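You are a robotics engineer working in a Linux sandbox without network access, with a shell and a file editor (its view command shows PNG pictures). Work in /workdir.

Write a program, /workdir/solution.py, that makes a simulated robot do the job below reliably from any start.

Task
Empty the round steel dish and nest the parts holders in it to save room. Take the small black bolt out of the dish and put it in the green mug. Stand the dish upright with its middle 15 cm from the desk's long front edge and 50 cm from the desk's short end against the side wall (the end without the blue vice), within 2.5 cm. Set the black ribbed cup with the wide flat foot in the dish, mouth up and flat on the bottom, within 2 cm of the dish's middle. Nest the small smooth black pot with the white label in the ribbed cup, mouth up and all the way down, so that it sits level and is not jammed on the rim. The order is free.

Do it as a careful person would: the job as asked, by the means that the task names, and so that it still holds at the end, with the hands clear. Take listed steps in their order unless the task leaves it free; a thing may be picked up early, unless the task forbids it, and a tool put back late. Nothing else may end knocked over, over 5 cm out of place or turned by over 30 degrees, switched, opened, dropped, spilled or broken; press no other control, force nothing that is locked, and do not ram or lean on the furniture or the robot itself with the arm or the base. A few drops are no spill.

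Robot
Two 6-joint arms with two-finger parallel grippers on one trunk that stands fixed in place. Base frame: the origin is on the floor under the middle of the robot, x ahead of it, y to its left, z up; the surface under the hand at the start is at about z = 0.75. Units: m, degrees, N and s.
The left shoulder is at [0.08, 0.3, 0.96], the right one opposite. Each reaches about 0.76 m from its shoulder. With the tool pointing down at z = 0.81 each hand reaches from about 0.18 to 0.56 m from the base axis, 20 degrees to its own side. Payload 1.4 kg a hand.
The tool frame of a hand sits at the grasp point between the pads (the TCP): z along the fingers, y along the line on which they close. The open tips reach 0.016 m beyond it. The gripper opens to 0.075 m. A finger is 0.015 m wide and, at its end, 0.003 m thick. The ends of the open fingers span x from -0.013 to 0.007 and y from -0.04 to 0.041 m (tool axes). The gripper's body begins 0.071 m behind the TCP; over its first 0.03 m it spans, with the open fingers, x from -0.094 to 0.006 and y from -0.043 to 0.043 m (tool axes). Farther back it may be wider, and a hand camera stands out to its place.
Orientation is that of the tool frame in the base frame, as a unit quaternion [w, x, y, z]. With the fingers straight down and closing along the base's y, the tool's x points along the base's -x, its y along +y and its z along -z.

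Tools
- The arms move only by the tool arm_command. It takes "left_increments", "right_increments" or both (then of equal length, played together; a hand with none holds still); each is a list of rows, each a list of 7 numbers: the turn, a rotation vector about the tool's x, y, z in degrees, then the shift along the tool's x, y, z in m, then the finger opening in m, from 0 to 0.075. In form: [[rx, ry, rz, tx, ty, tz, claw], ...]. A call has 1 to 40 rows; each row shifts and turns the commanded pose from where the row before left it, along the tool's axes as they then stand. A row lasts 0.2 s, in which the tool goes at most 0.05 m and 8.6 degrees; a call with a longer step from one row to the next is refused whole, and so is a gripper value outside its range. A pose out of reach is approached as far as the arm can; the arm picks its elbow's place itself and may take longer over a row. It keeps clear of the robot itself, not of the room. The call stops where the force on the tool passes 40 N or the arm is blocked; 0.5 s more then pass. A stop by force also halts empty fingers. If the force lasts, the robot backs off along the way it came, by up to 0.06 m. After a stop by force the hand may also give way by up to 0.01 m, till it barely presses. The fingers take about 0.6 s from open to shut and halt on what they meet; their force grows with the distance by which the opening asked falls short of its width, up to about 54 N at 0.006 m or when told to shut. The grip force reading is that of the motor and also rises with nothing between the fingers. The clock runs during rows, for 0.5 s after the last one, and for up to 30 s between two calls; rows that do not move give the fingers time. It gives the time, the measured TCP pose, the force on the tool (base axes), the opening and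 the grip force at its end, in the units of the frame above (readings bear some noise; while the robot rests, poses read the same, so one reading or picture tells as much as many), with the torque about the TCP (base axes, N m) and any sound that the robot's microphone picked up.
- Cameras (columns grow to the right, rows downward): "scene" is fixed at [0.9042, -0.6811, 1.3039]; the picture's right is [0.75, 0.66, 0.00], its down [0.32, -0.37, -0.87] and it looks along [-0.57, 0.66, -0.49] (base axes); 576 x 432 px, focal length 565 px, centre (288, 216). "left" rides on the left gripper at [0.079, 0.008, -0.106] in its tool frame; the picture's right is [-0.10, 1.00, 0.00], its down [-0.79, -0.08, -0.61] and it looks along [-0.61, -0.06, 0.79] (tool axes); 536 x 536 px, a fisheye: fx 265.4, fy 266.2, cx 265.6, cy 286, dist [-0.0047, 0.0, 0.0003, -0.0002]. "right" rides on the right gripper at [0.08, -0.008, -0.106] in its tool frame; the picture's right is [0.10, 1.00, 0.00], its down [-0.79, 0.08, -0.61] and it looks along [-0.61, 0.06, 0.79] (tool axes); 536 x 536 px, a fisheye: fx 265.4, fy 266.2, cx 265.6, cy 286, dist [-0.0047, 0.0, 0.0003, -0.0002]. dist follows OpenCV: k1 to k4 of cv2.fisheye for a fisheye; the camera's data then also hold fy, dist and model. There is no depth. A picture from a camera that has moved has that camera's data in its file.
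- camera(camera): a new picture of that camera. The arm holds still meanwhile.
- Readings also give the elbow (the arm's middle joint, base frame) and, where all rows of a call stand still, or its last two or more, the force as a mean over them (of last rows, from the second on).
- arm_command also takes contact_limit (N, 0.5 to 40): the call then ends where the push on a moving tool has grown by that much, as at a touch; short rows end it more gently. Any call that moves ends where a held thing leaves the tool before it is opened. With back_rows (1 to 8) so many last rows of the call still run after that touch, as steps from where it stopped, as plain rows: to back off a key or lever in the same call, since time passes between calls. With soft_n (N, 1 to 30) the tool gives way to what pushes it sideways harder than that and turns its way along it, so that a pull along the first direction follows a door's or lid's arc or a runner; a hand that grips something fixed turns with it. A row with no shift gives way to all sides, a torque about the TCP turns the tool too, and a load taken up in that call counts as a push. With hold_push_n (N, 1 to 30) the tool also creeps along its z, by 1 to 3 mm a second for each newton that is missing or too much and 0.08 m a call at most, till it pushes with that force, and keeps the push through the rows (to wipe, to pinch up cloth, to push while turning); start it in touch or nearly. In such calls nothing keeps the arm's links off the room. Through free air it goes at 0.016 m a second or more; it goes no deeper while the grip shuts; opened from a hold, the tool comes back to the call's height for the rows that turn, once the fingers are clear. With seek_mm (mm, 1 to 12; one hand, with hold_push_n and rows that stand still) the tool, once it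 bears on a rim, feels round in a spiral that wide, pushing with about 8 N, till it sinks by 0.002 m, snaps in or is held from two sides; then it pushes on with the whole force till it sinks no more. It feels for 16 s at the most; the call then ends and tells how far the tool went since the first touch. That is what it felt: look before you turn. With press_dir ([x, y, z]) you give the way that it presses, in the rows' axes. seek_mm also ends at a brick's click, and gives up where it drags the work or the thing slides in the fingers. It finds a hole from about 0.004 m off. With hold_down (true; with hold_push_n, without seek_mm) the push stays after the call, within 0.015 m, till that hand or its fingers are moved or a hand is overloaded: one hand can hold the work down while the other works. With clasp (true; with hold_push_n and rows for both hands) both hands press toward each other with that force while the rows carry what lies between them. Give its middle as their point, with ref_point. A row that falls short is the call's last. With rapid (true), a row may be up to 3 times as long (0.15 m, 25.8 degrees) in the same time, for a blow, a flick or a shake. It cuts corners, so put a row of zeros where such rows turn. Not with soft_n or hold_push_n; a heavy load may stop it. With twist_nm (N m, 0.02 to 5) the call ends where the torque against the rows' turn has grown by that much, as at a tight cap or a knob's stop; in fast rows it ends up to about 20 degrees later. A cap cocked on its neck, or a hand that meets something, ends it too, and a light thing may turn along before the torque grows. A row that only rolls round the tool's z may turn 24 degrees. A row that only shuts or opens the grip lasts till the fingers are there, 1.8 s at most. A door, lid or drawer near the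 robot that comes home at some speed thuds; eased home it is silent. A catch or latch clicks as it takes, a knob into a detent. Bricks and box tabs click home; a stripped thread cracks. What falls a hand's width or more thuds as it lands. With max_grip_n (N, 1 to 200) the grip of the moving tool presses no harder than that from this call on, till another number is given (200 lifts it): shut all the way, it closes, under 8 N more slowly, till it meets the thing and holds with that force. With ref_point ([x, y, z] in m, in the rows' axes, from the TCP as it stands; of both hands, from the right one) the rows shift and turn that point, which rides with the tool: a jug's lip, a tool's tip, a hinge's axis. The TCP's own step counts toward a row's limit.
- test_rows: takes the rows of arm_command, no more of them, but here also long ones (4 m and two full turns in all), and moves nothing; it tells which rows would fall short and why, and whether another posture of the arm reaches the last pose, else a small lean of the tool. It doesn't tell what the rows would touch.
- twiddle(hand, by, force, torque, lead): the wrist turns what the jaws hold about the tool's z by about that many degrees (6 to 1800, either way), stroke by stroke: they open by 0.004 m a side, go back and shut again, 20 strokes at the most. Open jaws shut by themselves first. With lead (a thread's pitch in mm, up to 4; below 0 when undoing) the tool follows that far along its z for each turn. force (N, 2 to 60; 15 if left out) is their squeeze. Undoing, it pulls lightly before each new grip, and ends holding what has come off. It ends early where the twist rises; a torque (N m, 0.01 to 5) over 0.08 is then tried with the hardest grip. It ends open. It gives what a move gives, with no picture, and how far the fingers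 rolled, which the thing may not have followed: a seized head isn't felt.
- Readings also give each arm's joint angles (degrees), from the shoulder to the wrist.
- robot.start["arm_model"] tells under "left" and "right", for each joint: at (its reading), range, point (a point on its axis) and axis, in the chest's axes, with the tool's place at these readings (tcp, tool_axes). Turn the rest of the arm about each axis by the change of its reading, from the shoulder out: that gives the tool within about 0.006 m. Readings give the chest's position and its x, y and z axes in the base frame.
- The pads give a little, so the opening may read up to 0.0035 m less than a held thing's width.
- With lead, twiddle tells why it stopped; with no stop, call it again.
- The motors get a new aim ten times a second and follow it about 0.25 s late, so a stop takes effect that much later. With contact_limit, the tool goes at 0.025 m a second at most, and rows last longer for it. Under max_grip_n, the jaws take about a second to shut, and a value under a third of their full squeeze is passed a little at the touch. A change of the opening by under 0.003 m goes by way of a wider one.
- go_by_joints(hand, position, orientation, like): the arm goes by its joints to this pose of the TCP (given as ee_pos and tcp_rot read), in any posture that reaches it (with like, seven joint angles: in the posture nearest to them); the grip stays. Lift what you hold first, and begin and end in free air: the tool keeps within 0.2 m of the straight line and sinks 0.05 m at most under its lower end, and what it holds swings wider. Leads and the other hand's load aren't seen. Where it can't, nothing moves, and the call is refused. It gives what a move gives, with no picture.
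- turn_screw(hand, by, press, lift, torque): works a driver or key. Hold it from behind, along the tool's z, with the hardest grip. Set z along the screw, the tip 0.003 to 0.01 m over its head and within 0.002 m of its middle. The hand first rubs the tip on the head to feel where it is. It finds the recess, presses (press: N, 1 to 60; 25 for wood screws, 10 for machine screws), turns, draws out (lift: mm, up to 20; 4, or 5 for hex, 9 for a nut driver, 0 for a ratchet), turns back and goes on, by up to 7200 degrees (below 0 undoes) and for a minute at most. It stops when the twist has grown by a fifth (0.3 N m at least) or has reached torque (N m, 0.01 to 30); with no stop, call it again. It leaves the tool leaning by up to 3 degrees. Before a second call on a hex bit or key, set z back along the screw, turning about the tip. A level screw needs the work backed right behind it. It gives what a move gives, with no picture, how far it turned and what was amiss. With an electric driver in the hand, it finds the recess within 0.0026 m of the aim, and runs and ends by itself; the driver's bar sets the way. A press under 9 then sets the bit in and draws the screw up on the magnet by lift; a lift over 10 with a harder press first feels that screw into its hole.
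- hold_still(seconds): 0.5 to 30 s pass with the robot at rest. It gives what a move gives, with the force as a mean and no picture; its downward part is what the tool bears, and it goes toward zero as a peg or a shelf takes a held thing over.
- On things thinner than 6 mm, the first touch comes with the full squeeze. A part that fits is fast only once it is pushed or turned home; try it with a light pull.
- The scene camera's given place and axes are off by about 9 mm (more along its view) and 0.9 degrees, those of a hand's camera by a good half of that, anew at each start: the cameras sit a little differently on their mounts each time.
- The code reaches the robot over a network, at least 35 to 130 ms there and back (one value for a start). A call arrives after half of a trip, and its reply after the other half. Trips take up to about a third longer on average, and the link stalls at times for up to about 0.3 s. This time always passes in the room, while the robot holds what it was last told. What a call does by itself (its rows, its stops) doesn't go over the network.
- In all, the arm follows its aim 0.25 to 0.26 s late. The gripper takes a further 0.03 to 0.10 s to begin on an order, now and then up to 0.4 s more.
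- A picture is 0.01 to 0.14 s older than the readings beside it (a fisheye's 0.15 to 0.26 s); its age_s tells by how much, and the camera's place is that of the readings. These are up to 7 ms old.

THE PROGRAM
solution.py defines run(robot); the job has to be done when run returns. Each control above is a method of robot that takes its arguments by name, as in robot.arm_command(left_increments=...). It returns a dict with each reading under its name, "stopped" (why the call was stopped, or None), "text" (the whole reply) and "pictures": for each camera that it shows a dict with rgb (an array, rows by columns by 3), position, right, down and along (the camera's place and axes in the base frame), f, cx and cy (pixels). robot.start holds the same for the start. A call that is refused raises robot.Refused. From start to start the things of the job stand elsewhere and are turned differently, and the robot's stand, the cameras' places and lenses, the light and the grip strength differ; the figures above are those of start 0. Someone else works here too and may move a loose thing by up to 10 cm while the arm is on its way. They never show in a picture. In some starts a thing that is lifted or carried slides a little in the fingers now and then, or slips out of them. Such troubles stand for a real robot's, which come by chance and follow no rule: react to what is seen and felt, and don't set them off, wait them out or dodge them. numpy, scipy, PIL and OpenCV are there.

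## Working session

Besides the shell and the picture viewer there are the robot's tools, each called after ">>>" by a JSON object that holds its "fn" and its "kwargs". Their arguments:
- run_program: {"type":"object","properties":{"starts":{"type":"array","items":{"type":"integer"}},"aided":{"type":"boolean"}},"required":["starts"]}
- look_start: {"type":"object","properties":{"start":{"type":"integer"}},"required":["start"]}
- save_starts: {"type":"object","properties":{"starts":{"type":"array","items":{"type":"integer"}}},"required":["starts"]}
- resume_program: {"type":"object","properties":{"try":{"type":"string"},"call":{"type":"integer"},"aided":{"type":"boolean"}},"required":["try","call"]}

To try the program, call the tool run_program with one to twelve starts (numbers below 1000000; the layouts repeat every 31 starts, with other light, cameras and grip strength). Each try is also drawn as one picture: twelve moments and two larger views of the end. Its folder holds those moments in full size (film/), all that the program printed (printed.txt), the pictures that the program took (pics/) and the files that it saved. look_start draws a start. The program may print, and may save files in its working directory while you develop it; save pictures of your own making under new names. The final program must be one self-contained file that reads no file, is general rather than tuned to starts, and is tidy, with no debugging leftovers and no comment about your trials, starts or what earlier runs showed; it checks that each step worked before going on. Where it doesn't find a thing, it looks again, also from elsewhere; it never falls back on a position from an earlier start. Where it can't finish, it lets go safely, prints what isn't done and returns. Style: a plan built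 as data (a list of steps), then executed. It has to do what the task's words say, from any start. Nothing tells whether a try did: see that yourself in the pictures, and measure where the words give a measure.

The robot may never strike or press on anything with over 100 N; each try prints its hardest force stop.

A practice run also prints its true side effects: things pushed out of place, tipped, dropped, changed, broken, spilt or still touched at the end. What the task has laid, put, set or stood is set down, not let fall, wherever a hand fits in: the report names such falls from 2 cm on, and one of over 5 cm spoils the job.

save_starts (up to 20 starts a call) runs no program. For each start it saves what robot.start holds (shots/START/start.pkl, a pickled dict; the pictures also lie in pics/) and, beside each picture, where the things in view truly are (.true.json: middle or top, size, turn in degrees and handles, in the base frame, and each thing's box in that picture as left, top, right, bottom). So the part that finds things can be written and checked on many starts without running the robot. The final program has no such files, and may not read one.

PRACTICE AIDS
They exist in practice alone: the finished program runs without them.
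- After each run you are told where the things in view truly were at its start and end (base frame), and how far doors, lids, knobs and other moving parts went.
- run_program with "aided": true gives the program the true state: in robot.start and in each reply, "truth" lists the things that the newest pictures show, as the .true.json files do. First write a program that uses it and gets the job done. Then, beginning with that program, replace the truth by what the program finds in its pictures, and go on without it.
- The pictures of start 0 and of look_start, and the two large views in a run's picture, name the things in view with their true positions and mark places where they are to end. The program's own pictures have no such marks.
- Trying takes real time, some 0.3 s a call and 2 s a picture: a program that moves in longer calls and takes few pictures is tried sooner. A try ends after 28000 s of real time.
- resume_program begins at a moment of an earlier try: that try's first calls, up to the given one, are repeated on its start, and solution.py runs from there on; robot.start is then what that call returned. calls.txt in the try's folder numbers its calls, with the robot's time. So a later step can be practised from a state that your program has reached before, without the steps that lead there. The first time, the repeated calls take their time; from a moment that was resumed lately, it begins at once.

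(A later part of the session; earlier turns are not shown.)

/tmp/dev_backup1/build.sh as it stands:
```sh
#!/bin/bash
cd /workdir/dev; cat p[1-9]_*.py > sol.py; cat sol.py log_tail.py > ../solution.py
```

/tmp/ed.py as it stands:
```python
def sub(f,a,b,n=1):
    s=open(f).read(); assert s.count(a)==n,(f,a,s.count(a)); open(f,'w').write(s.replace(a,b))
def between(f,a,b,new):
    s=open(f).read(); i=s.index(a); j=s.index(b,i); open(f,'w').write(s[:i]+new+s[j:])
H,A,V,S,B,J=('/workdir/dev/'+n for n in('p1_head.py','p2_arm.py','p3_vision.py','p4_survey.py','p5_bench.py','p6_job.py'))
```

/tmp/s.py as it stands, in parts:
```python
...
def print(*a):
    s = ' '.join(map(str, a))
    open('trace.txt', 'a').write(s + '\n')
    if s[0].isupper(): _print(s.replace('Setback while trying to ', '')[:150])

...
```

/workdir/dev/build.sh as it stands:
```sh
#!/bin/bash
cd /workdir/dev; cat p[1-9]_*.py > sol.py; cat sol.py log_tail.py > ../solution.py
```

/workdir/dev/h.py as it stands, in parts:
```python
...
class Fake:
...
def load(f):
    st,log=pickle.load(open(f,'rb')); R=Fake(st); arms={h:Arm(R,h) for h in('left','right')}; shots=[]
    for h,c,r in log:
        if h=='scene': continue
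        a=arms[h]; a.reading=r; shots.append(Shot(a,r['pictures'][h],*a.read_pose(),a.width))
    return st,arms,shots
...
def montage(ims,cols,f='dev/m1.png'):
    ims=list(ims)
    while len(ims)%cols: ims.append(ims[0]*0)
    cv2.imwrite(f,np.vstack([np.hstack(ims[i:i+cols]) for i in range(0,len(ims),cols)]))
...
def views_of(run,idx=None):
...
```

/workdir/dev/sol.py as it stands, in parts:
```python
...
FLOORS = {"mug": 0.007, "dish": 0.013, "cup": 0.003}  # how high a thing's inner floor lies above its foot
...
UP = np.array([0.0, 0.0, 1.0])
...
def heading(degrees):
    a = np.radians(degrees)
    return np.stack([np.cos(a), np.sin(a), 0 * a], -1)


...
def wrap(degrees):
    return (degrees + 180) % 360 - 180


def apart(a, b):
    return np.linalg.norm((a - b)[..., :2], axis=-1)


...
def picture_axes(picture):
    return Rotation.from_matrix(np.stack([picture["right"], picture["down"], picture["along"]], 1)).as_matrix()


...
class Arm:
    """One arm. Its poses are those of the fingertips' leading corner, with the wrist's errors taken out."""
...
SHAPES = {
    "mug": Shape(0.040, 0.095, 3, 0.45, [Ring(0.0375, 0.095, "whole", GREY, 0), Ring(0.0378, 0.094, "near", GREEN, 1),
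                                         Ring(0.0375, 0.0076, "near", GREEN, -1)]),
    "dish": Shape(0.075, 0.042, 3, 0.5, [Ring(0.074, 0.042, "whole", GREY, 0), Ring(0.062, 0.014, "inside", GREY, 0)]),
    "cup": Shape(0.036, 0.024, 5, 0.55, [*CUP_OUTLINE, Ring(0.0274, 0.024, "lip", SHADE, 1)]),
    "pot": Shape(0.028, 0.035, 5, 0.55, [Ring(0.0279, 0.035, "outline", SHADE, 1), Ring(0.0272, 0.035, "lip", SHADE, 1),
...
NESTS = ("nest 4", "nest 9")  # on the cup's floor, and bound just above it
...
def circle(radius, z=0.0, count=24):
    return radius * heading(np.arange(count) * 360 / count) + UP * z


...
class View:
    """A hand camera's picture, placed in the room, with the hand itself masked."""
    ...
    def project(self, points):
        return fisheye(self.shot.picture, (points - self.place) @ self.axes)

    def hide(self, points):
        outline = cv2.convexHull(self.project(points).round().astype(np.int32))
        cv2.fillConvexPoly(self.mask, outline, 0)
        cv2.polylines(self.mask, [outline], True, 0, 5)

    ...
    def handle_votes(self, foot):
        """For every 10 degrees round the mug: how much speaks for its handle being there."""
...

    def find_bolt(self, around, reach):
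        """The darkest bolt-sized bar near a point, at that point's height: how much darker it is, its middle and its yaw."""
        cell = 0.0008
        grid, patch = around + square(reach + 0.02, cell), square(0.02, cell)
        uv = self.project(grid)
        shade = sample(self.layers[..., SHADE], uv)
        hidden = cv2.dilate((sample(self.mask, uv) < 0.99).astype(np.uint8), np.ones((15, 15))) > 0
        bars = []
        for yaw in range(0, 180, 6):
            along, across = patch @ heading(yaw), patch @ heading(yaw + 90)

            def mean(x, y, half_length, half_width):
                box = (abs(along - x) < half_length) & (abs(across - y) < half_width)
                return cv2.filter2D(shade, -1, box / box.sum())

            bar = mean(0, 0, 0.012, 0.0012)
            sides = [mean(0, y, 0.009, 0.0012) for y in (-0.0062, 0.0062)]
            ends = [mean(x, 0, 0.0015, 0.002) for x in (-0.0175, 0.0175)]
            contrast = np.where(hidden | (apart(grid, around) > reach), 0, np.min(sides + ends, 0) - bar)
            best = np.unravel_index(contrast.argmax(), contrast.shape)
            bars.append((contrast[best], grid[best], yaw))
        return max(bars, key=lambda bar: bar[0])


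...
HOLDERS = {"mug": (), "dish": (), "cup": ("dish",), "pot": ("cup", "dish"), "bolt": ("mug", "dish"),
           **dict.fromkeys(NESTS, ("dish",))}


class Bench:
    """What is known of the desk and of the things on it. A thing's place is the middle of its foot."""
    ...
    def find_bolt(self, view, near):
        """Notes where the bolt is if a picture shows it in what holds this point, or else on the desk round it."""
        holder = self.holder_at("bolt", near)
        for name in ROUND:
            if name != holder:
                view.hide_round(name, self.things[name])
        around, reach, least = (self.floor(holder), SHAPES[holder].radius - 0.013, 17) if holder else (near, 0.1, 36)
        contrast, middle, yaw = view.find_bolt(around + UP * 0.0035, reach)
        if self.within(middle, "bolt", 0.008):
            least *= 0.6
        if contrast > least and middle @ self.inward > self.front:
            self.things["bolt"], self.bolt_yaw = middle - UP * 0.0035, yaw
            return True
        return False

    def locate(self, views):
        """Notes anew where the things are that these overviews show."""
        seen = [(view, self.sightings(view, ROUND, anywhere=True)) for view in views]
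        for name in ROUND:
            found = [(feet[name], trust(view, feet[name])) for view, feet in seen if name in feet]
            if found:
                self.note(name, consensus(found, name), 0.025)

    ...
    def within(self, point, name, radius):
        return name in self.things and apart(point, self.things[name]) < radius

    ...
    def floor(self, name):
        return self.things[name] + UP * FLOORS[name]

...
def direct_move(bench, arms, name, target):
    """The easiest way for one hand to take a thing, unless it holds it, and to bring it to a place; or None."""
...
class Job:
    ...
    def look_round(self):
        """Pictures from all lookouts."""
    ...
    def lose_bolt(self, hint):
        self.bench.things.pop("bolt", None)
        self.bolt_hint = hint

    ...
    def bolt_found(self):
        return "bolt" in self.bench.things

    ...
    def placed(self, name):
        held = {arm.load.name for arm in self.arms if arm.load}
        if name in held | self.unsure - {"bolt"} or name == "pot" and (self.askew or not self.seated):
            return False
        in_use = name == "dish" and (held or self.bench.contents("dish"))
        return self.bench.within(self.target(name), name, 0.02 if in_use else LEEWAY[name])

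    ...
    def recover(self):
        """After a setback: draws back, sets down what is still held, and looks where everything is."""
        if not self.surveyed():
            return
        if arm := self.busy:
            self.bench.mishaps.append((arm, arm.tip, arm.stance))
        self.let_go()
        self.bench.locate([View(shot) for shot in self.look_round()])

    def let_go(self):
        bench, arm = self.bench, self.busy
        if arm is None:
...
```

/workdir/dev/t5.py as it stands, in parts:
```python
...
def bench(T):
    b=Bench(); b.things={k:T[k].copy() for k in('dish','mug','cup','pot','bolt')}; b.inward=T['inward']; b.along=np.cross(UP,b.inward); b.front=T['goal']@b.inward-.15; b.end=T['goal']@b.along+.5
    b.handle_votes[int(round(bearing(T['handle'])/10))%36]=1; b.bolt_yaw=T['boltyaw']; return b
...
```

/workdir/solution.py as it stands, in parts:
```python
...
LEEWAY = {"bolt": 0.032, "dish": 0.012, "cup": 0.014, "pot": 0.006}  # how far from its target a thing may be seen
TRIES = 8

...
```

>>> {"fn": "run_program", "kwargs": {"starts": [104,106,107,109,110,113,114,116,117,119,120,122]}}

```text
start 104: the program ran to its end; ended at 312 s after 266 calls; force stops 0; side effects: none; picture: runs/048_start104/film.png
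truly, at the start (base frame, m): short five-millimetre bolt middle [0.46, -0.091, 0.767], turned -90.0 degrees; mug middle [0.462, -0.327, 0.797], turned -1.0 degrees; steel parts dish middle [0.46, -0.08, 0.771], turned -90.0 degrees; desk front strip top [0.445, -0.55, 0.75], turned -90.0 degrees; ribbed end cap middle [0.509, 0.362, 0.762], turned -89.0 degrees; small black pot middle [0.398, 0.278, 0.767], turned 32.0 degrees; medium eight-millimetre bolt middle [0.608, 0.223, 0.755], turned -80.0 degrees; cross screwdriver middle [0.615, -0.5, 0.765], turned -82.0 degrees; long eight-millimetre bolt middle [0.601, 0.513, 0.755], turned -100.0 degrees; vented controller lid middle [0.659, -0.072, 0.784], turned -61.0 degrees; short eight-millimetre bolt middle [0.666, 0.499, 0.755], turned -60.0 degrees; black controller box middle [0.666, -0.069, 0.766], turned -69.0 degrees; black controller box cord middle [0.767, 0.178, 0.764]; yellow bolt middle [0.615, -0.64, 0.768], turned -78.0 degrees; yellow nut middle [0.615, -0.64, 0.764], turned -78.0 degrees; long six-millimetre bolt middle [0.745, 0.113, 0.754], turned 110.0 degrees
truly, at the end (base frame, m): mug middle [0.462, -0.327, 0.797], turned -1.0 degrees; steel parts dish middle [0.474, 0.094, 0.771], turned -74.0 degrees; desk front strip top [0.445, -0.55, 0.75], turned -90.0 degrees; ribbed end cap middle [0.476, 0.096, 0.776], turned -117.0 degrees; small black pot middle [0.476, 0.096, 0.785], turned 11.0 degrees; medium eight-millimetre bolt middle [0.608, 0.223, 0.755], turned -80.0 degrees; cross screwdriver middle [0.615, -0.5, 0.765], turned -82.0 degrees; long eight-millimetre bolt middle [0.601, 0.513, 0.755], turned -100.0 degrees
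truly, parts that move: controller power button slides from 0 (shut) to 2 (open) mm: -0 at the start, -0 to -0 on the way, -0 at the end
All done.

start 106: the program ran to its end; ended at 501 s after 240 calls; force stops 0; side effects: none; picture: runs/048_start106/film.png
truly, at the start (base frame, m): short five-millimetre bolt middle [0.51, -0.091, 0.767], turned -90.0 degrees; mug middle [0.457, -0.239, 0.797], turned -78.0 degrees; steel parts dish middle [0.51, -0.08, 0.771], turned -90.0 degrees; desk front strip top [0.495, -0.55, 0.75], turned -90.0 degrees; ribbed end cap middle [0.557, 0.397, 0.762], turned 68.0 degrees; small black pot middle [0.449, 0.271, 0.767], turned -156.0 degrees; medium eight-millimetre bolt middle [0.658, 0.223, 0.755], turned -80.0 degrees; cross screwdriver middle [0.665, -0.5, 0.765], turned -82.0 degrees; long eight-millimetre bolt middle [0.651, 0.513, 0.755], turned -100.0 degrees; vented controller lid middle [0.709, -0.072, 0.784], turned -61.0 degrees; short eight-millimetre bolt middle [0.716, 0.499, 0.755], turned -60.0 degrees; black controller box middle [0.716, -0.069, 0.766], turned -69.0 degrees; yellow bolt middle [0.665, -0.64, 0.768], turned -78.0 degrees; yellow nut middle [0.665, -0.64, 0.764], turned -78.0 degrees
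truly, at the end (base frame, m): short five-millimetre bolt middle [0.51, -0.091, 0.767], turned -90.0 degrees; mug middle [0.457, -0.239, 0.797], turned -78.0 degrees; steel parts dish middle [0.51, -0.08, 0.771], turned -90.0 degrees; desk front strip top [0.495, -0.55, 0.75], turned -90.0 degrees; ribbed end cap middle [0.557, 0.397, 0.762], turned 68.0 degrees; small black pot middle [0.449, 0.271, 0.767], turned -156.0 degrees
Setback while trying to put the bolt in the mug: the bolt is not where it was
Setback while trying to put the bolt in the mug: no hand can move the bolt from where it is
Setback while trying to put the bolt in the mug: no hand can move the bolt from where it is
Setback while trying to put the bolt in the mug: no hand can move the bolt from where it is
Setback while trying to put the bolt in the mug: no hand can move the bolt from where it is
Setback while trying to put the bolt in the mug: no hand can move the bolt from where it is
Setback while trying to put the bolt in the mug: no hand can move the bolt from where it is
Setback while trying to put the bolt in the mug: no hand can move the bolt from where it is
Not done: put the bolt in the mug
Not done: clear the dish's spot
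Not done: stand the dish on its spot
Not done: set the ribbed cup in the dish
Not done: nest the pot in the cup

start 107: the program ran to its end; ended at 307 s after 268 calls; force stops 0; side effects: none; picture: runs/048_start107/film.png
truly, at the start (base frame, m): short five-millimetre bolt middle [0.51, -0.091, 0.767], turned -90.0 degrees; mug middle [0.502, -0.409, 0.797], turned -62.0 degrees; steel parts dish middle [0.51, -0.08, 0.771], turned -90.0 degrees; desk front strip top [0.495, -0.55, 0.75], turned -90.0 degrees; ribbed end cap middle [0.498, 0.394, 0.762], turned 46.0 degrees; small black pot middle [0.397, 0.266, 0.767], turned 0.0 degrees; cross screwdriver middle [0.665, -0.5, 0.765], turned -82.0 degrees; vented controller lid middle [0.709, -0.072, 0.784], turned -61.0 degrees; black controller box middle [0.716, -0.069, 0.766], turned -69.0 degrees; yellow bolt middle [0.665, -0.64, 0.768], turned -78.0 degrees; yellow nut middle [0.665, -0.64, 0.764], turned -78.0 degrees
truly, at the end (base frame, m): mug middle [0.502, -0.409, 0.797], turned -62.0 degrees; steel parts dish middle [0.52, 0.1, 0.771], turned -70.0 degrees; desk front strip top [0.495, -0.55, 0.75], turned -90.0 degrees; ribbed end cap middle [0.52, 0.1, 0.776], turned 6.0 degrees; small black pot middle [0.52, 0.1, 0.785], turned -20.0 degrees
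truly, parts that move: controller power button slides from 0 (shut) to 2 (open) mm: -0 at the start, -0 to -0 on the way, -0 at the end
All done.

start 109: the program ran to its end; ended at 319 s after 267 calls; force stops 0; side effects: none; picture: runs/048_start109/film.png
truly, at the start (base frame, m): short five-millimetre bolt middle [0.51, -0.091, 0.767], turned -90.0 degrees; mug middle [0.523, -0.277, 0.797], turned 33.0 degrees; steel parts dish middle [0.51, -0.08, 0.771], turned -90.0 degrees; desk front strip top [0.495, -0.55, 0.75], turned -90.0 degrees; ribbed end cap middle [0.586, 0.383, 0.762], turned 5.0 degrees; small black pot middle [0.546, 0.27, 0.767], turned 146.0 degrees; medium eight-millimetre bolt middle [0.658, 0.223, 0.755], turned -80.0 degrees; cross screwdriver middle [0.665, -0.5, 0.765], turned -82.0 degrees; long eight-millimetre bolt middle [0.651, 0.513, 0.755], turned -100.0 degrees; vented controller lid middle [0.709, -0.072, 0.784], turned -61.0 degrees; short eight-millimetre bolt middle [0.716, 0.499, 0.755], turned -60.0 degrees; black controller box middle [0.716, -0.069, 0.766], turned -69.0 degrees; yellow bolt middle [0.665, -0.64, 0.768], turned -78.0 degrees; yellow nut middle [0.665, -0.64, 0.764], turned -78.0 degrees
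truly, at the end (base frame, m): mug middle [0.523, -0.277, 0.797], turned 33.0 degrees; steel parts dish middle [0.521, 0.096, 0.771], turned -72.0 degrees; desk front strip top [0.495, -0.55, 0.75], turned -90.0 degrees; ribbed end cap middle [0.524, 0.098, 0.776], turned -28.0 degrees; small black pot middle [0.524, 0.098, 0.785], turned 126.0 degrees
truly, parts that move: controller power button slides from 0 (shut) to 2 (open) mm: -0 at the start, -0 to -0 on the way, -0 at the end
All done.

start 110: the program ran to its end; ended at 358 s after 289 calls; force stops 0; side effects: none; picture: runs/048_start110/film.png
truly, at the start (base frame, m): short five-millimetre bolt middle [0.46, -0.041, 0.767], turned -90.0 degrees; mug middle [0.438, -0.275, 0.797], turned -68.0 degrees; steel parts dish middle [0.46, -0.03, 0.771], turned -90.0 degrees; desk front strip top [0.445, -0.5, 0.75], turned -90.0 degrees; ribbed end cap middle [0.554, 0.367, 0.762], turned 69.0 degrees; small black pot middle [0.421, 0.398, 0.767], turned 94.0 degrees; medium eight-millimetre bolt middle [0.608, 0.273, 0.755], turned -80.0 degrees; cross screwdriver middle [0.615, -0.45, 0.765], turned -82.0 degrees; long eight-millimetre bolt middle [0.601, 0.563, 0.755], turned -100.0 degrees; yellow bolt middle [0.615, -0.59, 0.768], turned -78.0 degrees; yellow nut middle [0.615, -0.59, 0.764], turned -78.0 degrees; short eight-millimetre bolt middle [0.666, 0.549, 0.755], turned -60.0 degrees; black controller box cord middle [0.767, 0.228, 0.764]; vented controller lid middle [0.659, -0.022, 0.784], turned -61.0 degrees; long six-millimetre bolt middle [0.745, 0.163, 0.754], turned 110.0 degrees; black controller box middle [0.666, -0.019, 0.766], turned -69.0 degrees
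truly, at the end (base frame, m): mug middle [0.438, -0.275, 0.797], turned -68.0 degrees; steel parts dish middle [0.474, 0.142, 0.771], turned -67.0 degrees; desk front strip top [0.445, -0.5, 0.75], turned -90.0 degrees; ribbed end cap middle [0.477, 0.145, 0.776], turned 42.0 degrees; small black pot middle [0.477, 0.145, 0.785], turned 42.0 degrees; medium eight-millimetre bolt middle [0.608, 0.273, 0.755], turned -80.0 degrees; cross screwdriver middle [0.615, -0.45, 0.765], turned -82.0 degrees
truly, parts that move: controller power button slides from 0 (shut) to 2 (open) mm: -0 at the start, -0 to -0 on the way, -0 at the end
All done.

start 113: the program ran to its end; ended at 333 s after 274 calls; force stops 0; side effects: none; picture: runs/048_start113/film.png
truly, at the start (base frame, m): short five-millimetre bolt middle [0.56, -0.091, 0.767], turned -90.0 degrees; mug middle [0.582, -0.369, 0.797], turned 24.0 degrees; steel parts dish middle [0.56, -0.08, 0.771], turned -90.0 degrees; desk front strip top [0.545, -0.55, 0.75], turned -90.0 degrees; ribbed end cap middle [0.589, 0.375, 0.762], turned -75.0 degrees; small black pot middle [0.451, 0.35, 0.767], turned -118.0 degrees; medium eight-millimetre bolt middle [0.708, 0.223, 0.755], turned -80.0 degrees; cross screwdriver middle [0.715, -0.5, 0.765], turned -82.0 degrees; long eight-millimetre bolt middle [0.701, 0.513, 0.755], turned -100.0 degrees; short eight-millimetre bolt middle [0.766, 0.499, 0.755], turned -60.0 degrees; vented controller lid middle [0.759, -0.072, 0.784], turned -61.0 degrees; black controller box middle [0.766, -0.069, 0.766], turned -69.0 degrees
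truly, at the end (base frame, m): mug middle [0.582, -0.369, 0.797], turned 24.0 degrees; steel parts dish middle [0.575, 0.101, 0.771], turned -70.0 degrees; desk front strip top [0.545, -0.55, 0.75], turned -90.0 degrees; ribbed end cap middle [0.574, 0.103, 0.776], turned -95.0 degrees; small black pot middle [0.574, 0.103, 0.785], turned -147.0 degrees
truly, parts that move: controller power button slides from 0 (shut) to 2 (open) mm: -0 at the start, -0 to -0 on the way, -0 at the end
All done.

start 114: the program ran to its end; ended at 322 s after 270 calls; force stops 0; side effects: none; picture: runs/048_start114/film.png
truly, at the start (base frame, m): short five-millimetre bolt middle [0.51, -0.141, 0.767], turned -90.0 degrees; mug middle [0.486, -0.264, 0.797], turned -6.0 degrees; steel parts dish middle [0.51, -0.13, 0.771], turned -90.0 degrees; desk front strip top [0.495, -0.6, 0.75], turned -90.0 degrees; ribbed end cap middle [0.6, 0.338, 0.762], turned -79.0 degrees; small black pot middle [0.418, 0.191, 0.767], turned -68.0 degrees; medium eight-millimetre bolt middle [0.658, 0.173, 0.755], turned -80.0 degrees; long eight-millimetre bolt middle [0.651, 0.463, 0.755], turned -100.0 degrees; short eight-millimetre bolt middle [0.716, 0.449, 0.755], turned -60.0 degrees; vented controller lid middle [0.709, -0.122, 0.784], turned -61.0 degrees; cross screwdriver middle [0.665, -0.55, 0.765], turned -82.0 degrees; black controller box middle [0.716, -0.119, 0.766], turned -69.0 degrees; chalk stub middle [0.769, 0.488, 0.755], turned -66.0 degrees
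truly, at the end (base frame, m): mug middle [0.485, -0.264, 0.797], turned -5.0 degrees; steel parts dish middle [0.517, 0.054, 0.771], turned -66.0 degrees; desk front strip top [0.495, -0.6, 0.75], turned -90.0 degrees; ribbed end cap middle [0.52, 0.059, 0.776], turned -104.0 degrees; small black pot middle [0.52, 0.059, 0.785], turned -79.0 degrees
truly, parts that move: controller power button slides from 0 (shut) to 2 (open) mm: -0 at the start, -0 to -0 on the way, -0 at the end
All done.

start 116: the program ran to its end; ended at 321 s after 280 calls; force stops 0; side effects: none; picture: runs/048_start116/film.png
truly, at the start (base frame, m): short five-millimetre bolt middle [0.51, -0.141, 0.767], turned -90.0 degrees; mug middle [0.504, -0.457, 0.797], turned -168.0 degrees; steel parts dish middle [0.51, -0.13, 0.771], turned -90.0 degrees; desk front strip top [0.495, -0.6, 0.75], turned -90.0 degrees; ribbed end cap middle [0.569, 0.266, 0.762], turned -114.0 degrees; small black pot middle [0.466, 0.309, 0.767], turned -52.0 degrees; medium eight-millimetre bolt middle [0.658, 0.173, 0.755], turned -80.0 degrees; long eight-millimetre bolt middle [0.651, 0.463, 0.755], turned -100.0 degrees; cross screwdriver middle [0.665, -0.55, 0.765], turned -82.0 degrees; vented controller lid middle [0.709, -0.122, 0.784], turned -61.0 degrees; short eight-millimetre bolt middle [0.716, 0.449, 0.755], turned -60.0 degrees; black controller box middle [0.716, -0.119, 0.766], turned -69.0 degrees; chalk stub middle [0.769, 0.488, 0.755], turned -66.0 degrees
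truly, at the end (base frame, m): mug middle [0.505, -0.456, 0.797], turned -168.0 degrees; steel parts dish middle [0.521, 0.053, 0.771], turned -67.0 degrees; desk front strip top [0.495, -0.6, 0.75], turned -90.0 degrees; ribbed end cap middle [0.522, 0.052, 0.776], turned -125.0 degrees; small black pot middle [0.522, 0.052, 0.785], turned -74.0 degrees
truly, parts that move: controller power button slides from 0 (shut) to 2 (open) mm: -0 at the start, -0 to -0 on the way, -0 at the end
Setback while trying to nest the pot in the cup: the pot is not where it was
All done.

start 117: the program ran to its end; ended at 345 s after 286 calls; force stops 0; side effects: none; picture: runs/048_start117/film.png
truly, at the start (base frame, m): short five-millimetre bolt middle [0.56, -0.091, 0.767], turned -90.0 degrees; mug middle [0.478, -0.281, 0.797], turned 111.0 degrees; steel parts dish middle [0.56, -0.08, 0.771], turned -90.0 degrees; desk front strip top [0.545, -0.55, 0.75], turned -90.0 degrees; ribbed end cap middle [0.603, 0.321, 0.762], turned -143.0 degrees; small black pot middle [0.501, 0.35, 0.767], turned 141.0 degrees; medium eight-millimetre bolt middle [0.708, 0.223, 0.755], turned -80.0 degrees; cross screwdriver middle [0.715, -0.5, 0.765], turned -82.0 degrees; long eight-millimetre bolt middle [0.701, 0.513, 0.755], turned -100.0 degrees; short eight-millimetre bolt middle [0.766, 0.499, 0.755], turned -60.0 degrees; vented controller lid middle [0.759, -0.072, 0.784], turned -61.0 degrees; black controller box middle [0.766, -0.069, 0.766], turned -69.0 degrees
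truly, at the end (base frame, m): mug middle [0.478, -0.281, 0.797], turned 110.0 degrees; steel parts dish middle [0.578, 0.101, 0.771], turned -75.0 degrees; desk front strip top [0.545, -0.55, 0.75], turned -90.0 degrees; ribbed end cap middle [0.584, 0.1, 0.776], turned -172.0 degrees; small black pot middle [0.584, 0.1, 0.785], turned 111.0 degrees
truly, parts that move: controller power button slides from 0 (shut) to 2 (open) mm: -0 at the start, -0 to -0 on the way, -0 at the end
All done.

start 119: the program ran to its end; ended at 353 s after 290 calls; force stops 0; side effects: none; picture: runs/048_start119/film.png
truly, at the start (base frame, m): short five-millimetre bolt middle [0.46, -0.091, 0.767], turned -90.0 degrees; mug middle [0.387, -0.261, 0.797], turned -109.0 degrees; steel parts dish middle [0.46, -0.08, 0.771], turned -90.0 degrees; desk front strip top [0.445, -0.55, 0.75], turned -90.0 degrees; ribbed end cap middle [0.476, 0.37, 0.762], turned -14.0 degrees; small black pot middle [0.425, 0.267, 0.767], turned 160.0 degrees; medium eight-millimetre bolt middle [0.608, 0.223, 0.755], turned -80.0 degrees; cross screwdriver middle [0.615, -0.5, 0.765], turned -82.0 degrees; long eight-millimetre bolt middle [0.601, 0.513, 0.755], turned -100.0 degrees; short eight-millimetre bolt middle [0.666, 0.499, 0.755], turned -60.0 degrees; vented controller lid middle [0.659, -0.072, 0.784], turned -61.0 degrees; black controller box middle [0.666, -0.069, 0.766], turned -69.0 degrees; black controller box cord middle [0.767, 0.178, 0.764]; long six-millimetre bolt middle [0.745, 0.113, 0.754], turned 110.0 degrees; chalk stub middle [0.719, 0.538, 0.755], turned -66.0 degrees; yellow bolt middle [0.615, -0.64, 0.768], turned -78.0 degrees
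truly, at the end (base frame, m): mug middle [0.463, -0.283, 0.797], turned -105.0 degrees; steel parts dish middle [0.475, 0.1, 0.771], turned -76.0 degrees; desk front strip top [0.445, -0.55, 0.75], turned -90.0 degrees; ribbed end cap middle [0.477, 0.1, 0.776], turned -52.0 degrees; small black pot middle [0.478, 0.1, 0.785], turned 153.0 degrees; medium eight-millimetre bolt middle [0.608, 0.223, 0.755], turned -80.0 degrees; cross screwdriver middle [0.615, -0.5, 0.765], turned -82.0 degrees; long eight-millimetre bolt middle [0.601, 0.513, 0.755], turned -100.0 degrees
truly, parts that move: controller power button slides from 0 (shut) to 2 (open) mm: -0 at the start, -0 to -0 on the way, -0 at the end
Setback while trying to put the bolt in the mug: the mug is not where it was
All done.

start 120: the program ran to its end; ended at 378 s after 320 calls; force stops 0; side effects: none; picture: runs/048_start120/film.png
truly, at the start (base frame, m): short five-millimetre bolt middle [0.56, -0.041, 0.767], turned -90.0 degrees; mug middle [0.51, -0.272, 0.797], turned -155.0 degrees; steel parts dish middle [0.56, -0.03, 0.771], turned -90.0 degrees; desk front strip top [0.545, -0.5, 0.75], turned -90.0 degrees; ribbed end cap middle [0.537, 0.385, 0.762], turned -100.0 degrees; small black pot middle [0.448, 0.292, 0.767], turned 4.0 degrees; cross screwdriver middle [0.715, -0.45, 0.765], turned -82.0 degrees
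truly, at the end (base frame, m): mug middle [0.51, -0.272, 0.797], turned -155.0 degrees; steel parts dish middle [0.57, 0.148, 0.771], turned -72.0 degrees; desk front strip top [0.545, -0.5, 0.75], turned -90.0 degrees; ribbed end cap middle [0.567, 0.148, 0.776], turned -132.0 degrees; small black pot middle [0.567, 0.148, 0.785], turned -4.0 degrees
truly, parts that move: controller power button slides from 0 (shut) to 2 (open) mm: -0 at the start, -0 to -0 on the way, -0 at the end
All done.

start 122: the program ran to its end; ended at 362 s after 294 calls; force stops 0; side effects: none; picture: runs/048_start122/film.png
truly, at the start (base frame, m): short five-millimetre bolt middle [0.46, -0.041, 0.767], turned -90.0 degrees; mug middle [0.4, -0.264, 0.797], turned -74.0 degrees; steel parts dish middle [0.46, -0.03, 0.771], turned -90.0 degrees; desk front strip top [0.445, -0.5, 0.75], turned -90.0 degrees; ribbed end cap middle [0.391, 0.402, 0.762], turned -31.0 degrees; small black pot middle [0.414, 0.308, 0.767], turned -81.0 degrees; medium eight-millimetre bolt middle [0.608, 0.273, 0.755], turned -80.0 degrees; cross screwdriver middle [0.615, -0.45, 0.765], turned -82.0 degrees; long eight-millimetre bolt middle [0.601, 0.563, 0.755], turned -100.0 degrees; yellow bolt middle [0.615, -0.59, 0.768], turned -78.0 degrees; yellow nut middle [0.615, -0.59, 0.764], turned -78.0 degrees; short eight-millimetre bolt middle [0.666, 0.549, 0.755], turned -60.0 degrees; vented controller lid middle [0.659, -0.022, 0.784], turned -61.0 degrees; black controller box cord middle [0.767, 0.228, 0.764]; long six-millimetre bolt middle [0.745, 0.163, 0.754], turned 110.0 degrees; black controller box middle [0.666, -0.019, 0.766], turned -69.0 degrees
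truly, at the end (base frame, m): mug middle [0.4, -0.264, 0.797], turned -74.0 degrees; steel parts dish middle [0.475, 0.148, 0.771], turned -66.0 degrees; desk front strip top [0.445, -0.5, 0.75], turned -90.0 degrees; ribbed end cap middle [0.479, 0.152, 0.776], turned -62.0 degrees; small black pot middle [0.479, 0.152, 0.785], turned -113.0 degrees; medium eight-millimetre bolt middle [0.608, 0.273, 0.755], turned -80.0 degrees; cross screwdriver middle [0.615, -0.45, 0.765], turned -82.0 degrees
truly, parts that move: controller power button slides from 0 (shut) to 2 (open) mm: -0 at the start, -0 to -0 on the way, -0 at the end
Setback while trying to set the ribbed cup in the dish: the cup is not where it was
All done.
```

```bash
cd /workdir && ls runs/048_start106/pics/*.png | xargs -n1 basename | head -18 | tr '\n' ' '; python3 - <<'EOF'
import glob,os,cv2,numpy as np
fs=sorted(glob.glob('/workdir/runs/048_start106/pics/*.png'))[10:14]
ims=[]
for f in fs:
    im=cv2.imread(f)[:360,68:468].copy(); cv2.putText(im,os.path.basename(f)[:-4],(3,16),0,.5,(0,0,255),1); ims.append(im)
cv2.imwrite('/tmp/m106.png',np.hstack(ims))
EOF
bash dev/build.sh; sed -i 's/^TRIES = 8/TRIES = 3/' solution.py
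```

```text
000_left.png 000_right.png 000_scene.png 006_left.png 009_left.png 013_left.png 020_right.png 024_right.png 027_right.png 031_right.png 040_right.png 047_right.png 056_right.png 071_left.png 075_left.png 078_left.png 084_right.png 088_right.png xargs: basename: terminated by signal 13
```

View /tmp/m106.png

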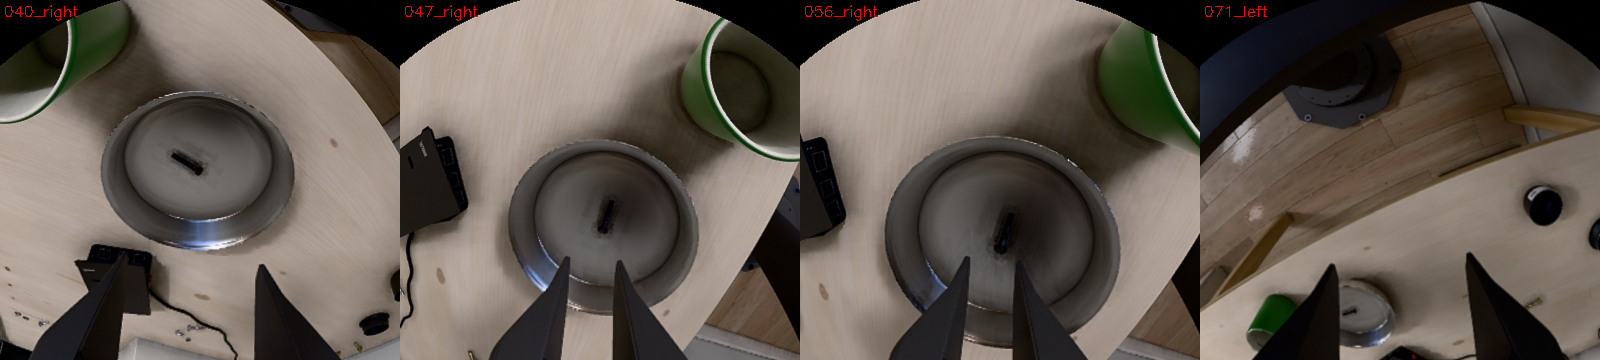

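>>> {"fn": "run_program", "kwargs": {"starts": [106], "aided": true}}

```text
start 106: the program ran to its end; ended at 326 s after 270 calls; force stops 0; side effects: none; picture: runs/049_start106/film.png
truly, at the start (base frame, m): short five-millimetre bolt middle [0.51, -0.091, 0.767], turned -90.0 degrees; mug middle [0.457, -0.239, 0.797], turned -78.0 degrees; steel parts dish middle [0.51, -0.08, 0.771], turned -90.0 degrees; desk front strip top [0.495, -0.55, 0.75], turned -90.0 degrees; ribbed end cap middle [0.557, 0.397, 0.762], turned 68.0 degrees; small black pot middle [0.449, 0.271, 0.767], turned -156.0 degrees; medium eight-millimetre bolt middle [0.658, 0.223, 0.755], turned -80.0 degrees; cross screwdriver middle [0.665, -0.5, 0.765], turned -82.0 degrees; long eight-millimetre bolt middle [0.651, 0.513, 0.755], turned -100.0 degrees; vented controller lid middle [0.709, -0.072, 0.784], turned -61.0 degrees; short eight-millimetre bolt middle [0.716, 0.499, 0.755], turned -60.0 degrees; black controller box middle [0.716, -0.069, 0.766], turned -69.0 degrees; yellow bolt middle [0.665, -0.64, 0.768], turned -78.0 degrees; yellow nut middle [0.665, -0.64, 0.764], turned -78.0 degrees
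truly, at the end (base frame, m): mug middle [0.457, -0.239, 0.797], turned -78.0 degrees; steel parts dish middle [0.523, 0.095, 0.771], turned -73.0 degrees; desk front strip top [0.495, -0.55, 0.75], turned -90.0 degrees; ribbed end cap middle [0.522, 0.099, 0.776], turned 30.0 degrees; small black pot middle [0.522, 0.099, 0.785], turned -176.0 degrees
truly, parts that move: controller power button slides from 0 (shut) to 2 (open) mm: -0 at the start, -0 to -0 on the way, -0 at the end
All done.
```

```bash
cd /workdir && cp dev/sol.py solution.py && cat > dev/t53.py <<'EOF'
# bolt in the dish: contrast at the true place and the best one elsewhere
from h import *
import os
from multiprocessing import Pool
def scan(v,dish,bolt):
    fl=dish+UP*(FLOORS['dish']+0.0035)
    c0,m0,y0=v.find_bolt(np.r_[bolt[:2],fl[2]],0.012)
    keep=v.mask.copy(); v.hide(m0+circle(0.012))
    out=[]
    for reach in (0.062,0.054):
        c1,m1,y1=v.find_bolt(fl,reach); out+=[c1,apart(m1,fl)*1000]
    v.mask=keep
    return [c0,*out]
def one(run):
    st,log=pickle.load(open(run+'/log.pkl','rb')); out=[]
    idx=[i for i,(h,c,r) in enumerate(log) if 6<i<10 and 'bolt' in r['things'] or i==7 and 'find_bolt' in r['where']]
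    try:
        for i,v in views_of(run,idx).items():
            th=log[i+1][2]['things']
            if 'bolt' in th and not v.load and apart(th['bolt'],th['dish'])<0.04: out.append((run[5:],i,*scan(v,th['dish'],th['bolt'])))
    except Exception as e: print(run,e)
    return out
if __name__=='__main__':
    run='runs/049_start106'; st,log=pickle.load(open(run+'/log.pkl','rb')); print(one(run))
    # the failed try's own closest picture
    v=views_of(run,[9])[9]; c=json.load(open('runs/048_start106/pics/056_right.json')); p=v.shot.picture
    ax=picture_axes({k:np.array(c[k]) for k in('right','down','along')})@picture_axes(p).T
    pic={**p,'rgb':cv2.imread('runs/048_start106/pics/056_right.png')[:,:,::-1].copy()}
    w=View(v.shot._replace(picture=pic,axes=ax@v.shot.axes,tcp=np.array(c['position'])+ax@(v.shot.tcp-p['position'])))
    th=log[9][2]['things']; print('failed try',np.round(scan(w,th['dish'],th['bolt'])))
    c1,m1,y1=w.find_bolt(th['dish']+UP*0.0165,0.062); print(c1,(m1-th['dish'])*1000,y1,w.project(m1))
    runs=[r for r in sorted(glob.glob('runs/0*_start*')) if os.path.exists(r+'/calls.pkl') and int(r[5:8])>=21 and not r.startswith('runs/039')]
    with Pool(2) as p: D=sum(p.map(one,runs),[])
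    pickle.dump(D,open('/tmp/boltscores.pkl','wb')); X=np.array([d[1:] for d in D]); print(len(runs))
    for i in(7,8,9): print(i,(X[:,0]==i).sum(),'true',np.percentile(X[X[:,0]==i,1],[0,5,25,50]),'false62',np.percentile(X[X[:,0]==i,2],[50,95,100]),'false54',np.percentile(X[X[:,0]==i,4],[50,95,100]))
    for d in sorted(D,key=lambda d:d[2]-d[3])[:6]: print(d[:2],np.round(d[2:]))
EOF
time python3 dev/t53.py
```

```text
[('049_start106', 7, np.float32(67.26124), np.float32(14.750015), np.float64(61.89539562843103), np.float32(7.384506), np.float64(52.75755870015214)), ('049_start106', 8, np.float32(42.162262), np.float32(19.953033), np.float64(61.10450065257063), np.float32(3.8892365), np.float64(53.93329213018615)), ('049_start106', 9, np.float32(30.724854), np.float32(20.577652), np.float64(60.26076667285276), np.float32(6.0581512), np.float64(12.649110640673516))]
failed try [18. 21. 60.  3. 49.]
21.188583 [-29.6 -52.   16.5] 150 [343.9 188.8]
44
7 34 true [23.  38.2 48.9 54.7] false62 [13.1 17.4 18.5] false54 [6.5 7.9 9.3]
8 34 true [18.2 24.5 31.2 35.6] false62 [13.3 19.1 20. ] false54 [ 6.1  9.5 14.7]
9 34 true [12.6 20.7 24.8 30.3] false62 [13.6 20.1 21.1] false54 [10.8 15.6 21.1]
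('031_start60', 9) [13. 11. 62.  5. 30.]
('021_start54', 9) [21. 17. 62.  7. 53.]
('021_start54', 8) [25. 20. 62.  4. 29.]
('021_start53', 8) [18. 13. 61.  3. 53.]
('043_start85', 8) [25. 17. 61.  5. 29.]
('042_start85', 9) [22. 15. 61.  6. 50.]
real	1m5.393s
user	1m52.873s
sys	0m3.975s
```

```bash
cd /workdir && python3 - <<'EOF'
exec(open('/tmp/ed.py').read())
sub(V,'''    def find_bolt(self, around, reach):
        """The darkest bolt-sized bar near a point, at that point's height: how much darker it is, its middle and its yaw."""
''','''    def find_bolt(self, around, reach, last_seen=None):
        """The darkest bolt-sized bar near a point, at that point's height: how much darker it is, its middle and its yaw.

        A bar counts for more near where the bolt was last seen.
        """
''')
sub(V,'''        bars = []
        for yaw''','''        weight, bars = ~hidden * (apart(grid, around) <= reach), []
        if last_seen is not None:
            weight = weight * (1 + 0.7 * np.exp(-(apart(grid, last_seen) / 0.015) ** 2))
        for yaw''')
sub(V,'''np.where(hidden | (apart(grid, around) > reach), 0, np.min(sides + ends, 0) - bar)''','''weight * (np.min(sides + ends, 0) - bar)''')
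sub(B,'''(self.floor(holder), SHAPES[holder].radius - 0.013, 17) if holder else (near, 0.1, 36)
        contrast, middle, yaw = view.find_bolt(around + UP * 0.0035, reach)
        if self.within(middle, "bolt", 0.008):
            least *= 0.6
''','''(self.floor(holder), BOLT_ROOM[holder], 17) if holder else (near, 0.1, 36)
        contrast, middle, yaw = view.find_bolt(around + UP * 0.0035, reach, self.things.get("bolt"))
''')
sub(B,'''           **dict.fromkeys(NESTS, ("dish",))}
''','''           **dict.fromkeys(NESTS, ("dish",))}
BOLT_ROOM = {"mug": 0.027, "dish": 0.055}  # how far from a thing's middle the bolt can lie in it
''')
sub(J,'''        self.bench.locate([View(shot) for shot in self.look_round()])
''','''        self.bench.locate([View(shot) for shot in self.look_round()])
        if self.bolt_found() and not self.placed("bolt"):
            self.lose_bolt(self.bench.things["bolt"])
''')
EOF
bash dev/build.sh; cp dev/sol.py solution.py; diff dev/good_044.py dev/sol.py; awk 'length>125' dev/sol.py
cat > dev/t54.py <<'EOF'
# bolt detection, old against new, on all logged close looks; then where in the dish a grasp exists
from h import *
import os, good_044 as old
from multiprocessing import Pool
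def both(v,before,dish):
    out=[]
    for mod in (old,sys.modules['sol']):
        b=mod.Bench(); b.front=-9; b.things={**before,'dish':dish}; w=mod.View(v.shot)
        ok=b.find_bolt(w,b.things.get('bolt',b.floor('dish'))); out.append((ok,b.things.get('bolt'),b.bolt_yaw))
    return out
def one(run):
    st,log=pickle.load(open(run+'/log.pkl','rb')); out=[]
    idx=[i for i,(h,c,r) in enumerate(log[:-1]) if i<25 and not r['load'] and r['things'] and ('bolt' in r['things'] and 'take' in r['where'] and apart(r['things']['bolt'],r['things']['dish'])<.07 or i==7 and 'find_bolt' in r['where'])]
    for i,v in views_of(run,idx).items():
        (a,p,y),(b,q,z)=both(v,v.r['things'],log[i+1][2]['things']['dish'])
        out.append((run[5:],i,a,b,round(float(apart(p,q))*1000,1) if a and b else -1,abs(wrap(2*(y-z)))/2))
    return out
if __name__=='__main__':
    run='runs/049_start106'; st,log=pickle.load(open(run+'/log.pkl','rb'))
    v=views_of(run,[9])[9]; c=json.load(open('runs/048_start106/pics/056_right.json')); p=v.shot.picture
    ax=picture_axes({k:np.array(c[k]) for k in('right','down','along')})@picture_axes(p).T
    pic={**p,'rgb':cv2.imread('runs/048_start106/pics/056_right.png')[:,:,::-1].copy()}
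    w=View(v.shot._replace(picture=pic,axes=ax@v.shot.axes,tcp=np.array(c['position'])+ax@(v.shot.tcp-p['position'])))
    th=log[9][2]['things']; print('failed try',[(o,((p-th['bolt'])*1000).round()) for o,p,y in both(w,th,th['dish'])])
    runs=[r for r in sorted(glob.glob('runs/0*_start*')) if os.path.exists(r+'/calls.pkl') and int(r[5:8])>=21 and not r.startswith('runs/039')]
    with Pool(2) as p: D=sum(p.map(one,runs),[])
    print(len(D),Counter((d[2],d[3]) for d in D),[d for d in D if d[4]>1 or d[4]<0 or d[5]>6])
    b=Bench(); b.things=dict(th); b.front=0.37; b.end=0.6; arms=[Arm(Fake(st),h) for h in('left','right')]; b.handle_votes[28]=1
    for r in(.02,.03,.035,.04,.045,.05,.055):
        s=''
        for rel in(90,45,0):
            for a in range(0,360,30):
                b.things['bolt']=b.floor('dish')+r*heading(a); b.bolt_yaw=a+rel
                s+='#' if direct_move(b,arms,'bolt',b.floor('mug')) else '.'
            s+=' '
        print(r,s)
EOF
time python3 dev/t54.py
```

```text
528,529c528,532
<     def find_bolt(self, around, reach):
<         """The darkest bolt-sized bar near a point, at that point's height: how much darker it is, its middle and its yaw."""
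---
>     def find_bolt(self, around, reach, last_seen=None):
>         """The darkest bolt-sized bar near a point, at that point's height: how much darker it is, its middle and its yaw.
> 
>         A bar counts for more near where the bolt was last seen.
>         """
535c538,540
<         bars = []
---
>         weight, bars = ~hidden * (apart(grid, around) <= reach), []
>         if last_seen is not None:
>             weight = weight * (1 + 0.7 * np.exp(-(apart(grid, last_seen) / 0.015) ** 2))
546c551
<             contrast = np.where(hidden | (apart(grid, around) > reach), 0, np.min(sides + ends, 0) - bar)
---
>             contrast = weight * (np.min(sides + ends, 0) - bar)
689a695
> BOLT_ROOM = {"mug": 0.027, "dish": 0.055}  # how far from a thing's middle the bolt can lie in it
803,806c809,810
<         around, reach, least = (self.floor(holder), SHAPES[holder].radius - 0.013, 17) if holder else (near, 0.1, 36)
<         contrast, middle, yaw = view.find_bolt(around + UP * 0.0035, reach)
<         if self.within(middle, "bolt", 0.008):
<             least *= 0.6
---
>         around, reach, least = (self.floor(holder), BOLT_ROOM[holder], 17) if holder else (near, 0.1, 36)
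>         contrast, middle, yaw = view.find_bolt(around + UP * 0.0035, reach, self.things.get("bolt"))
1418a1423,1424
>         if self.bolt_found() and not self.placed("bolt"):
>             self.lose_bolt(self.bench.things["bolt"])
failed try [(True, array([-32., -45.,   0.])), (True, array([-2., -3.,  0.]))]
130 Counter({(True, True): 130}) [('021_start47', 8, True, True, 1.6, 0.0), ('021_start50', 9, True, True, 6.4, 18.0), ('030_start58', 9, True, True, 1.8, 12.0), ('031_start35', 15, True, True, 1.1, 0.0), ('031_start65', 8, True, True, 1.1, 0.0), ('032_start35', 19, True, True, 1.1, 0.0), ('032_start66', 19, True, True, 1.1, 0.0), ('037_start4', 12, True, True, 1.1, 0.0), ('037_start66', 19, True, True, 1.1, 0.0), ('045_start99', 9, True, True, 1.1, 6.0)]
0.02 ############ ############ ############ 
0.03 ############ ############ ############ 
0.035 ############ ############ ############ 
0.04 ######.##### ############ ############ 
0.045 ............ #######...## ############ 
0.05 ............ ............ ............ 
0.055 ............ ............ ............ 
real	1m42.638s
user	2m24.085s
sys	0m5.678s
```

```bash
cd /workdir && cat > dev/t55.py <<'EOF'
from t54 import *
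ims=[]
for run,i in(('runs/021_start50',9),('runs/030_start58',9)):
    st,log=pickle.load(open(run+'/log.pkl','rb')); v=views_of(run,[i])[i]
    res=both(v,v.r['things'],log[i+1][2]['things']['dish']); u=v.project(res[0][1]+UP*.0035); k=4
    M=np.array([[k,0,160-k*u[0]],[0,k,160-k*u[1]]]); im=cv2.warpAffine((255*(v.rgb[:,:,::-1]/255)**.5).astype('u1'),M,(320,320),flags=cv2.INTER_CUBIC)
    for (ok,p,y),col in zip(res,((0,0,255),(0,255,0))):
        for s in(-1,1): q=v.project(p+UP*.0035+s*.012*heading(y))@M[:,:2].T+M[:,2]; cv2.circle(im,(int(q[0]),int(q[1])),3,col,-1)
    print(run,[(((p-v.r['things']['bolt'])*1000).round(1),y) for ok,p,y in res],[t['yaw'] for t in v.r['truth'] if NAMES.get(t['name'])=='bolt'])
    ims.append(im)
montage(ims,2)
EOF
python3 dev/t55.py
```

```text
runs/021_start50 [(array([0.8, 7.2, 0. ]), 108), (array([0.8, 0.8, 0. ]), 90)] [-90.0]
runs/030_start58 [(array([-3.2,  0. ,  0. ]), 102), (array([-1.6, -0.8,  0. ]), 90)] [-90.0]
```

View /workdir/dev/m1.png

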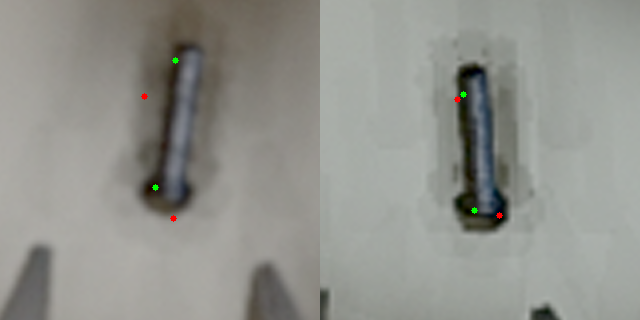

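```bash
cd /workdir && bash dev/build.sh && cat >> solution.py <<'EOF'

_dm, _n = direct_move, []
def direct_move(bench, arms, name, target):
    if name == 'bolt' and not _n:
        _n.append(1); bench.things['bolt'] = bench.floor('dish') + np.array([-0.03, -0.052, 0]); bench.bolt_yaw = 150
    return _dm(bench, arms, name, target)
EOF
```

```text
(no output)
```

>>> {"fn": "run_program", "kwargs": {"starts": [106], "aided": true}}

```text
start 106: the program ran to its end; ended at 415 s after 313 calls; force stops 0; side effects: none; picture: runs/050_start106/film.png
truly, at the start (base frame, m): short five-millimetre bolt middle [0.51, -0.091, 0.767], turned -90.0 degrees; mug middle [0.457, -0.239, 0.797], turned -78.0 degrees; steel parts dish middle [0.51, -0.08, 0.771], turned -90.0 degrees; desk front strip top [0.495, -0.55, 0.75], turned -90.0 degrees; ribbed end cap middle [0.557, 0.397, 0.762], turned 68.0 degrees; small black pot middle [0.449, 0.271, 0.767], turned -156.0 degrees; medium eight-millimetre bolt middle [0.658, 0.223, 0.755], turned -80.0 degrees; cross screwdriver middle [0.665, -0.5, 0.765], turned -82.0 degrees; long eight-millimetre bolt middle [0.651, 0.513, 0.755], turned -100.0 degrees; vented controller lid middle [0.709, -0.072, 0.784], turned -61.0 degrees; short eight-millimetre bolt middle [0.716, 0.499, 0.755], turned -60.0 degrees; black controller box middle [0.716, -0.069, 0.766], turned -69.0 degrees; yellow bolt middle [0.665, -0.64, 0.768], turned -78.0 degrees; yellow nut middle [0.665, -0.64, 0.764], turned -78.0 degrees
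truly, at the end (base frame, m): mug middle [0.457, -0.238, 0.797], turned -78.0 degrees; steel parts dish middle [0.523, 0.097, 0.771], turned -70.0 degrees; desk front strip top [0.495, -0.55, 0.75], turned -90.0 degrees; ribbed end cap middle [0.523, 0.098, 0.776], turned 30.0 degrees; small black pot middle [0.523, 0.098, 0.785], turned -176.0 degrees
truly, parts that move: controller power button slides from 0 (shut) to 2 (open) mm: -0 at the start, -0 to -0 on the way, -0 at the end
put the bolt in the mug: no hand can move the bolt from where it is
All done.
```

```bash
cd /workdir && cp dev/sol.py solution.py && cp dev/sol.py dev/good_051.py && md5sum solution.py
```

```text
1a0d2a76c10cf9f0f1b705606e9e1e4f  solution.py
```

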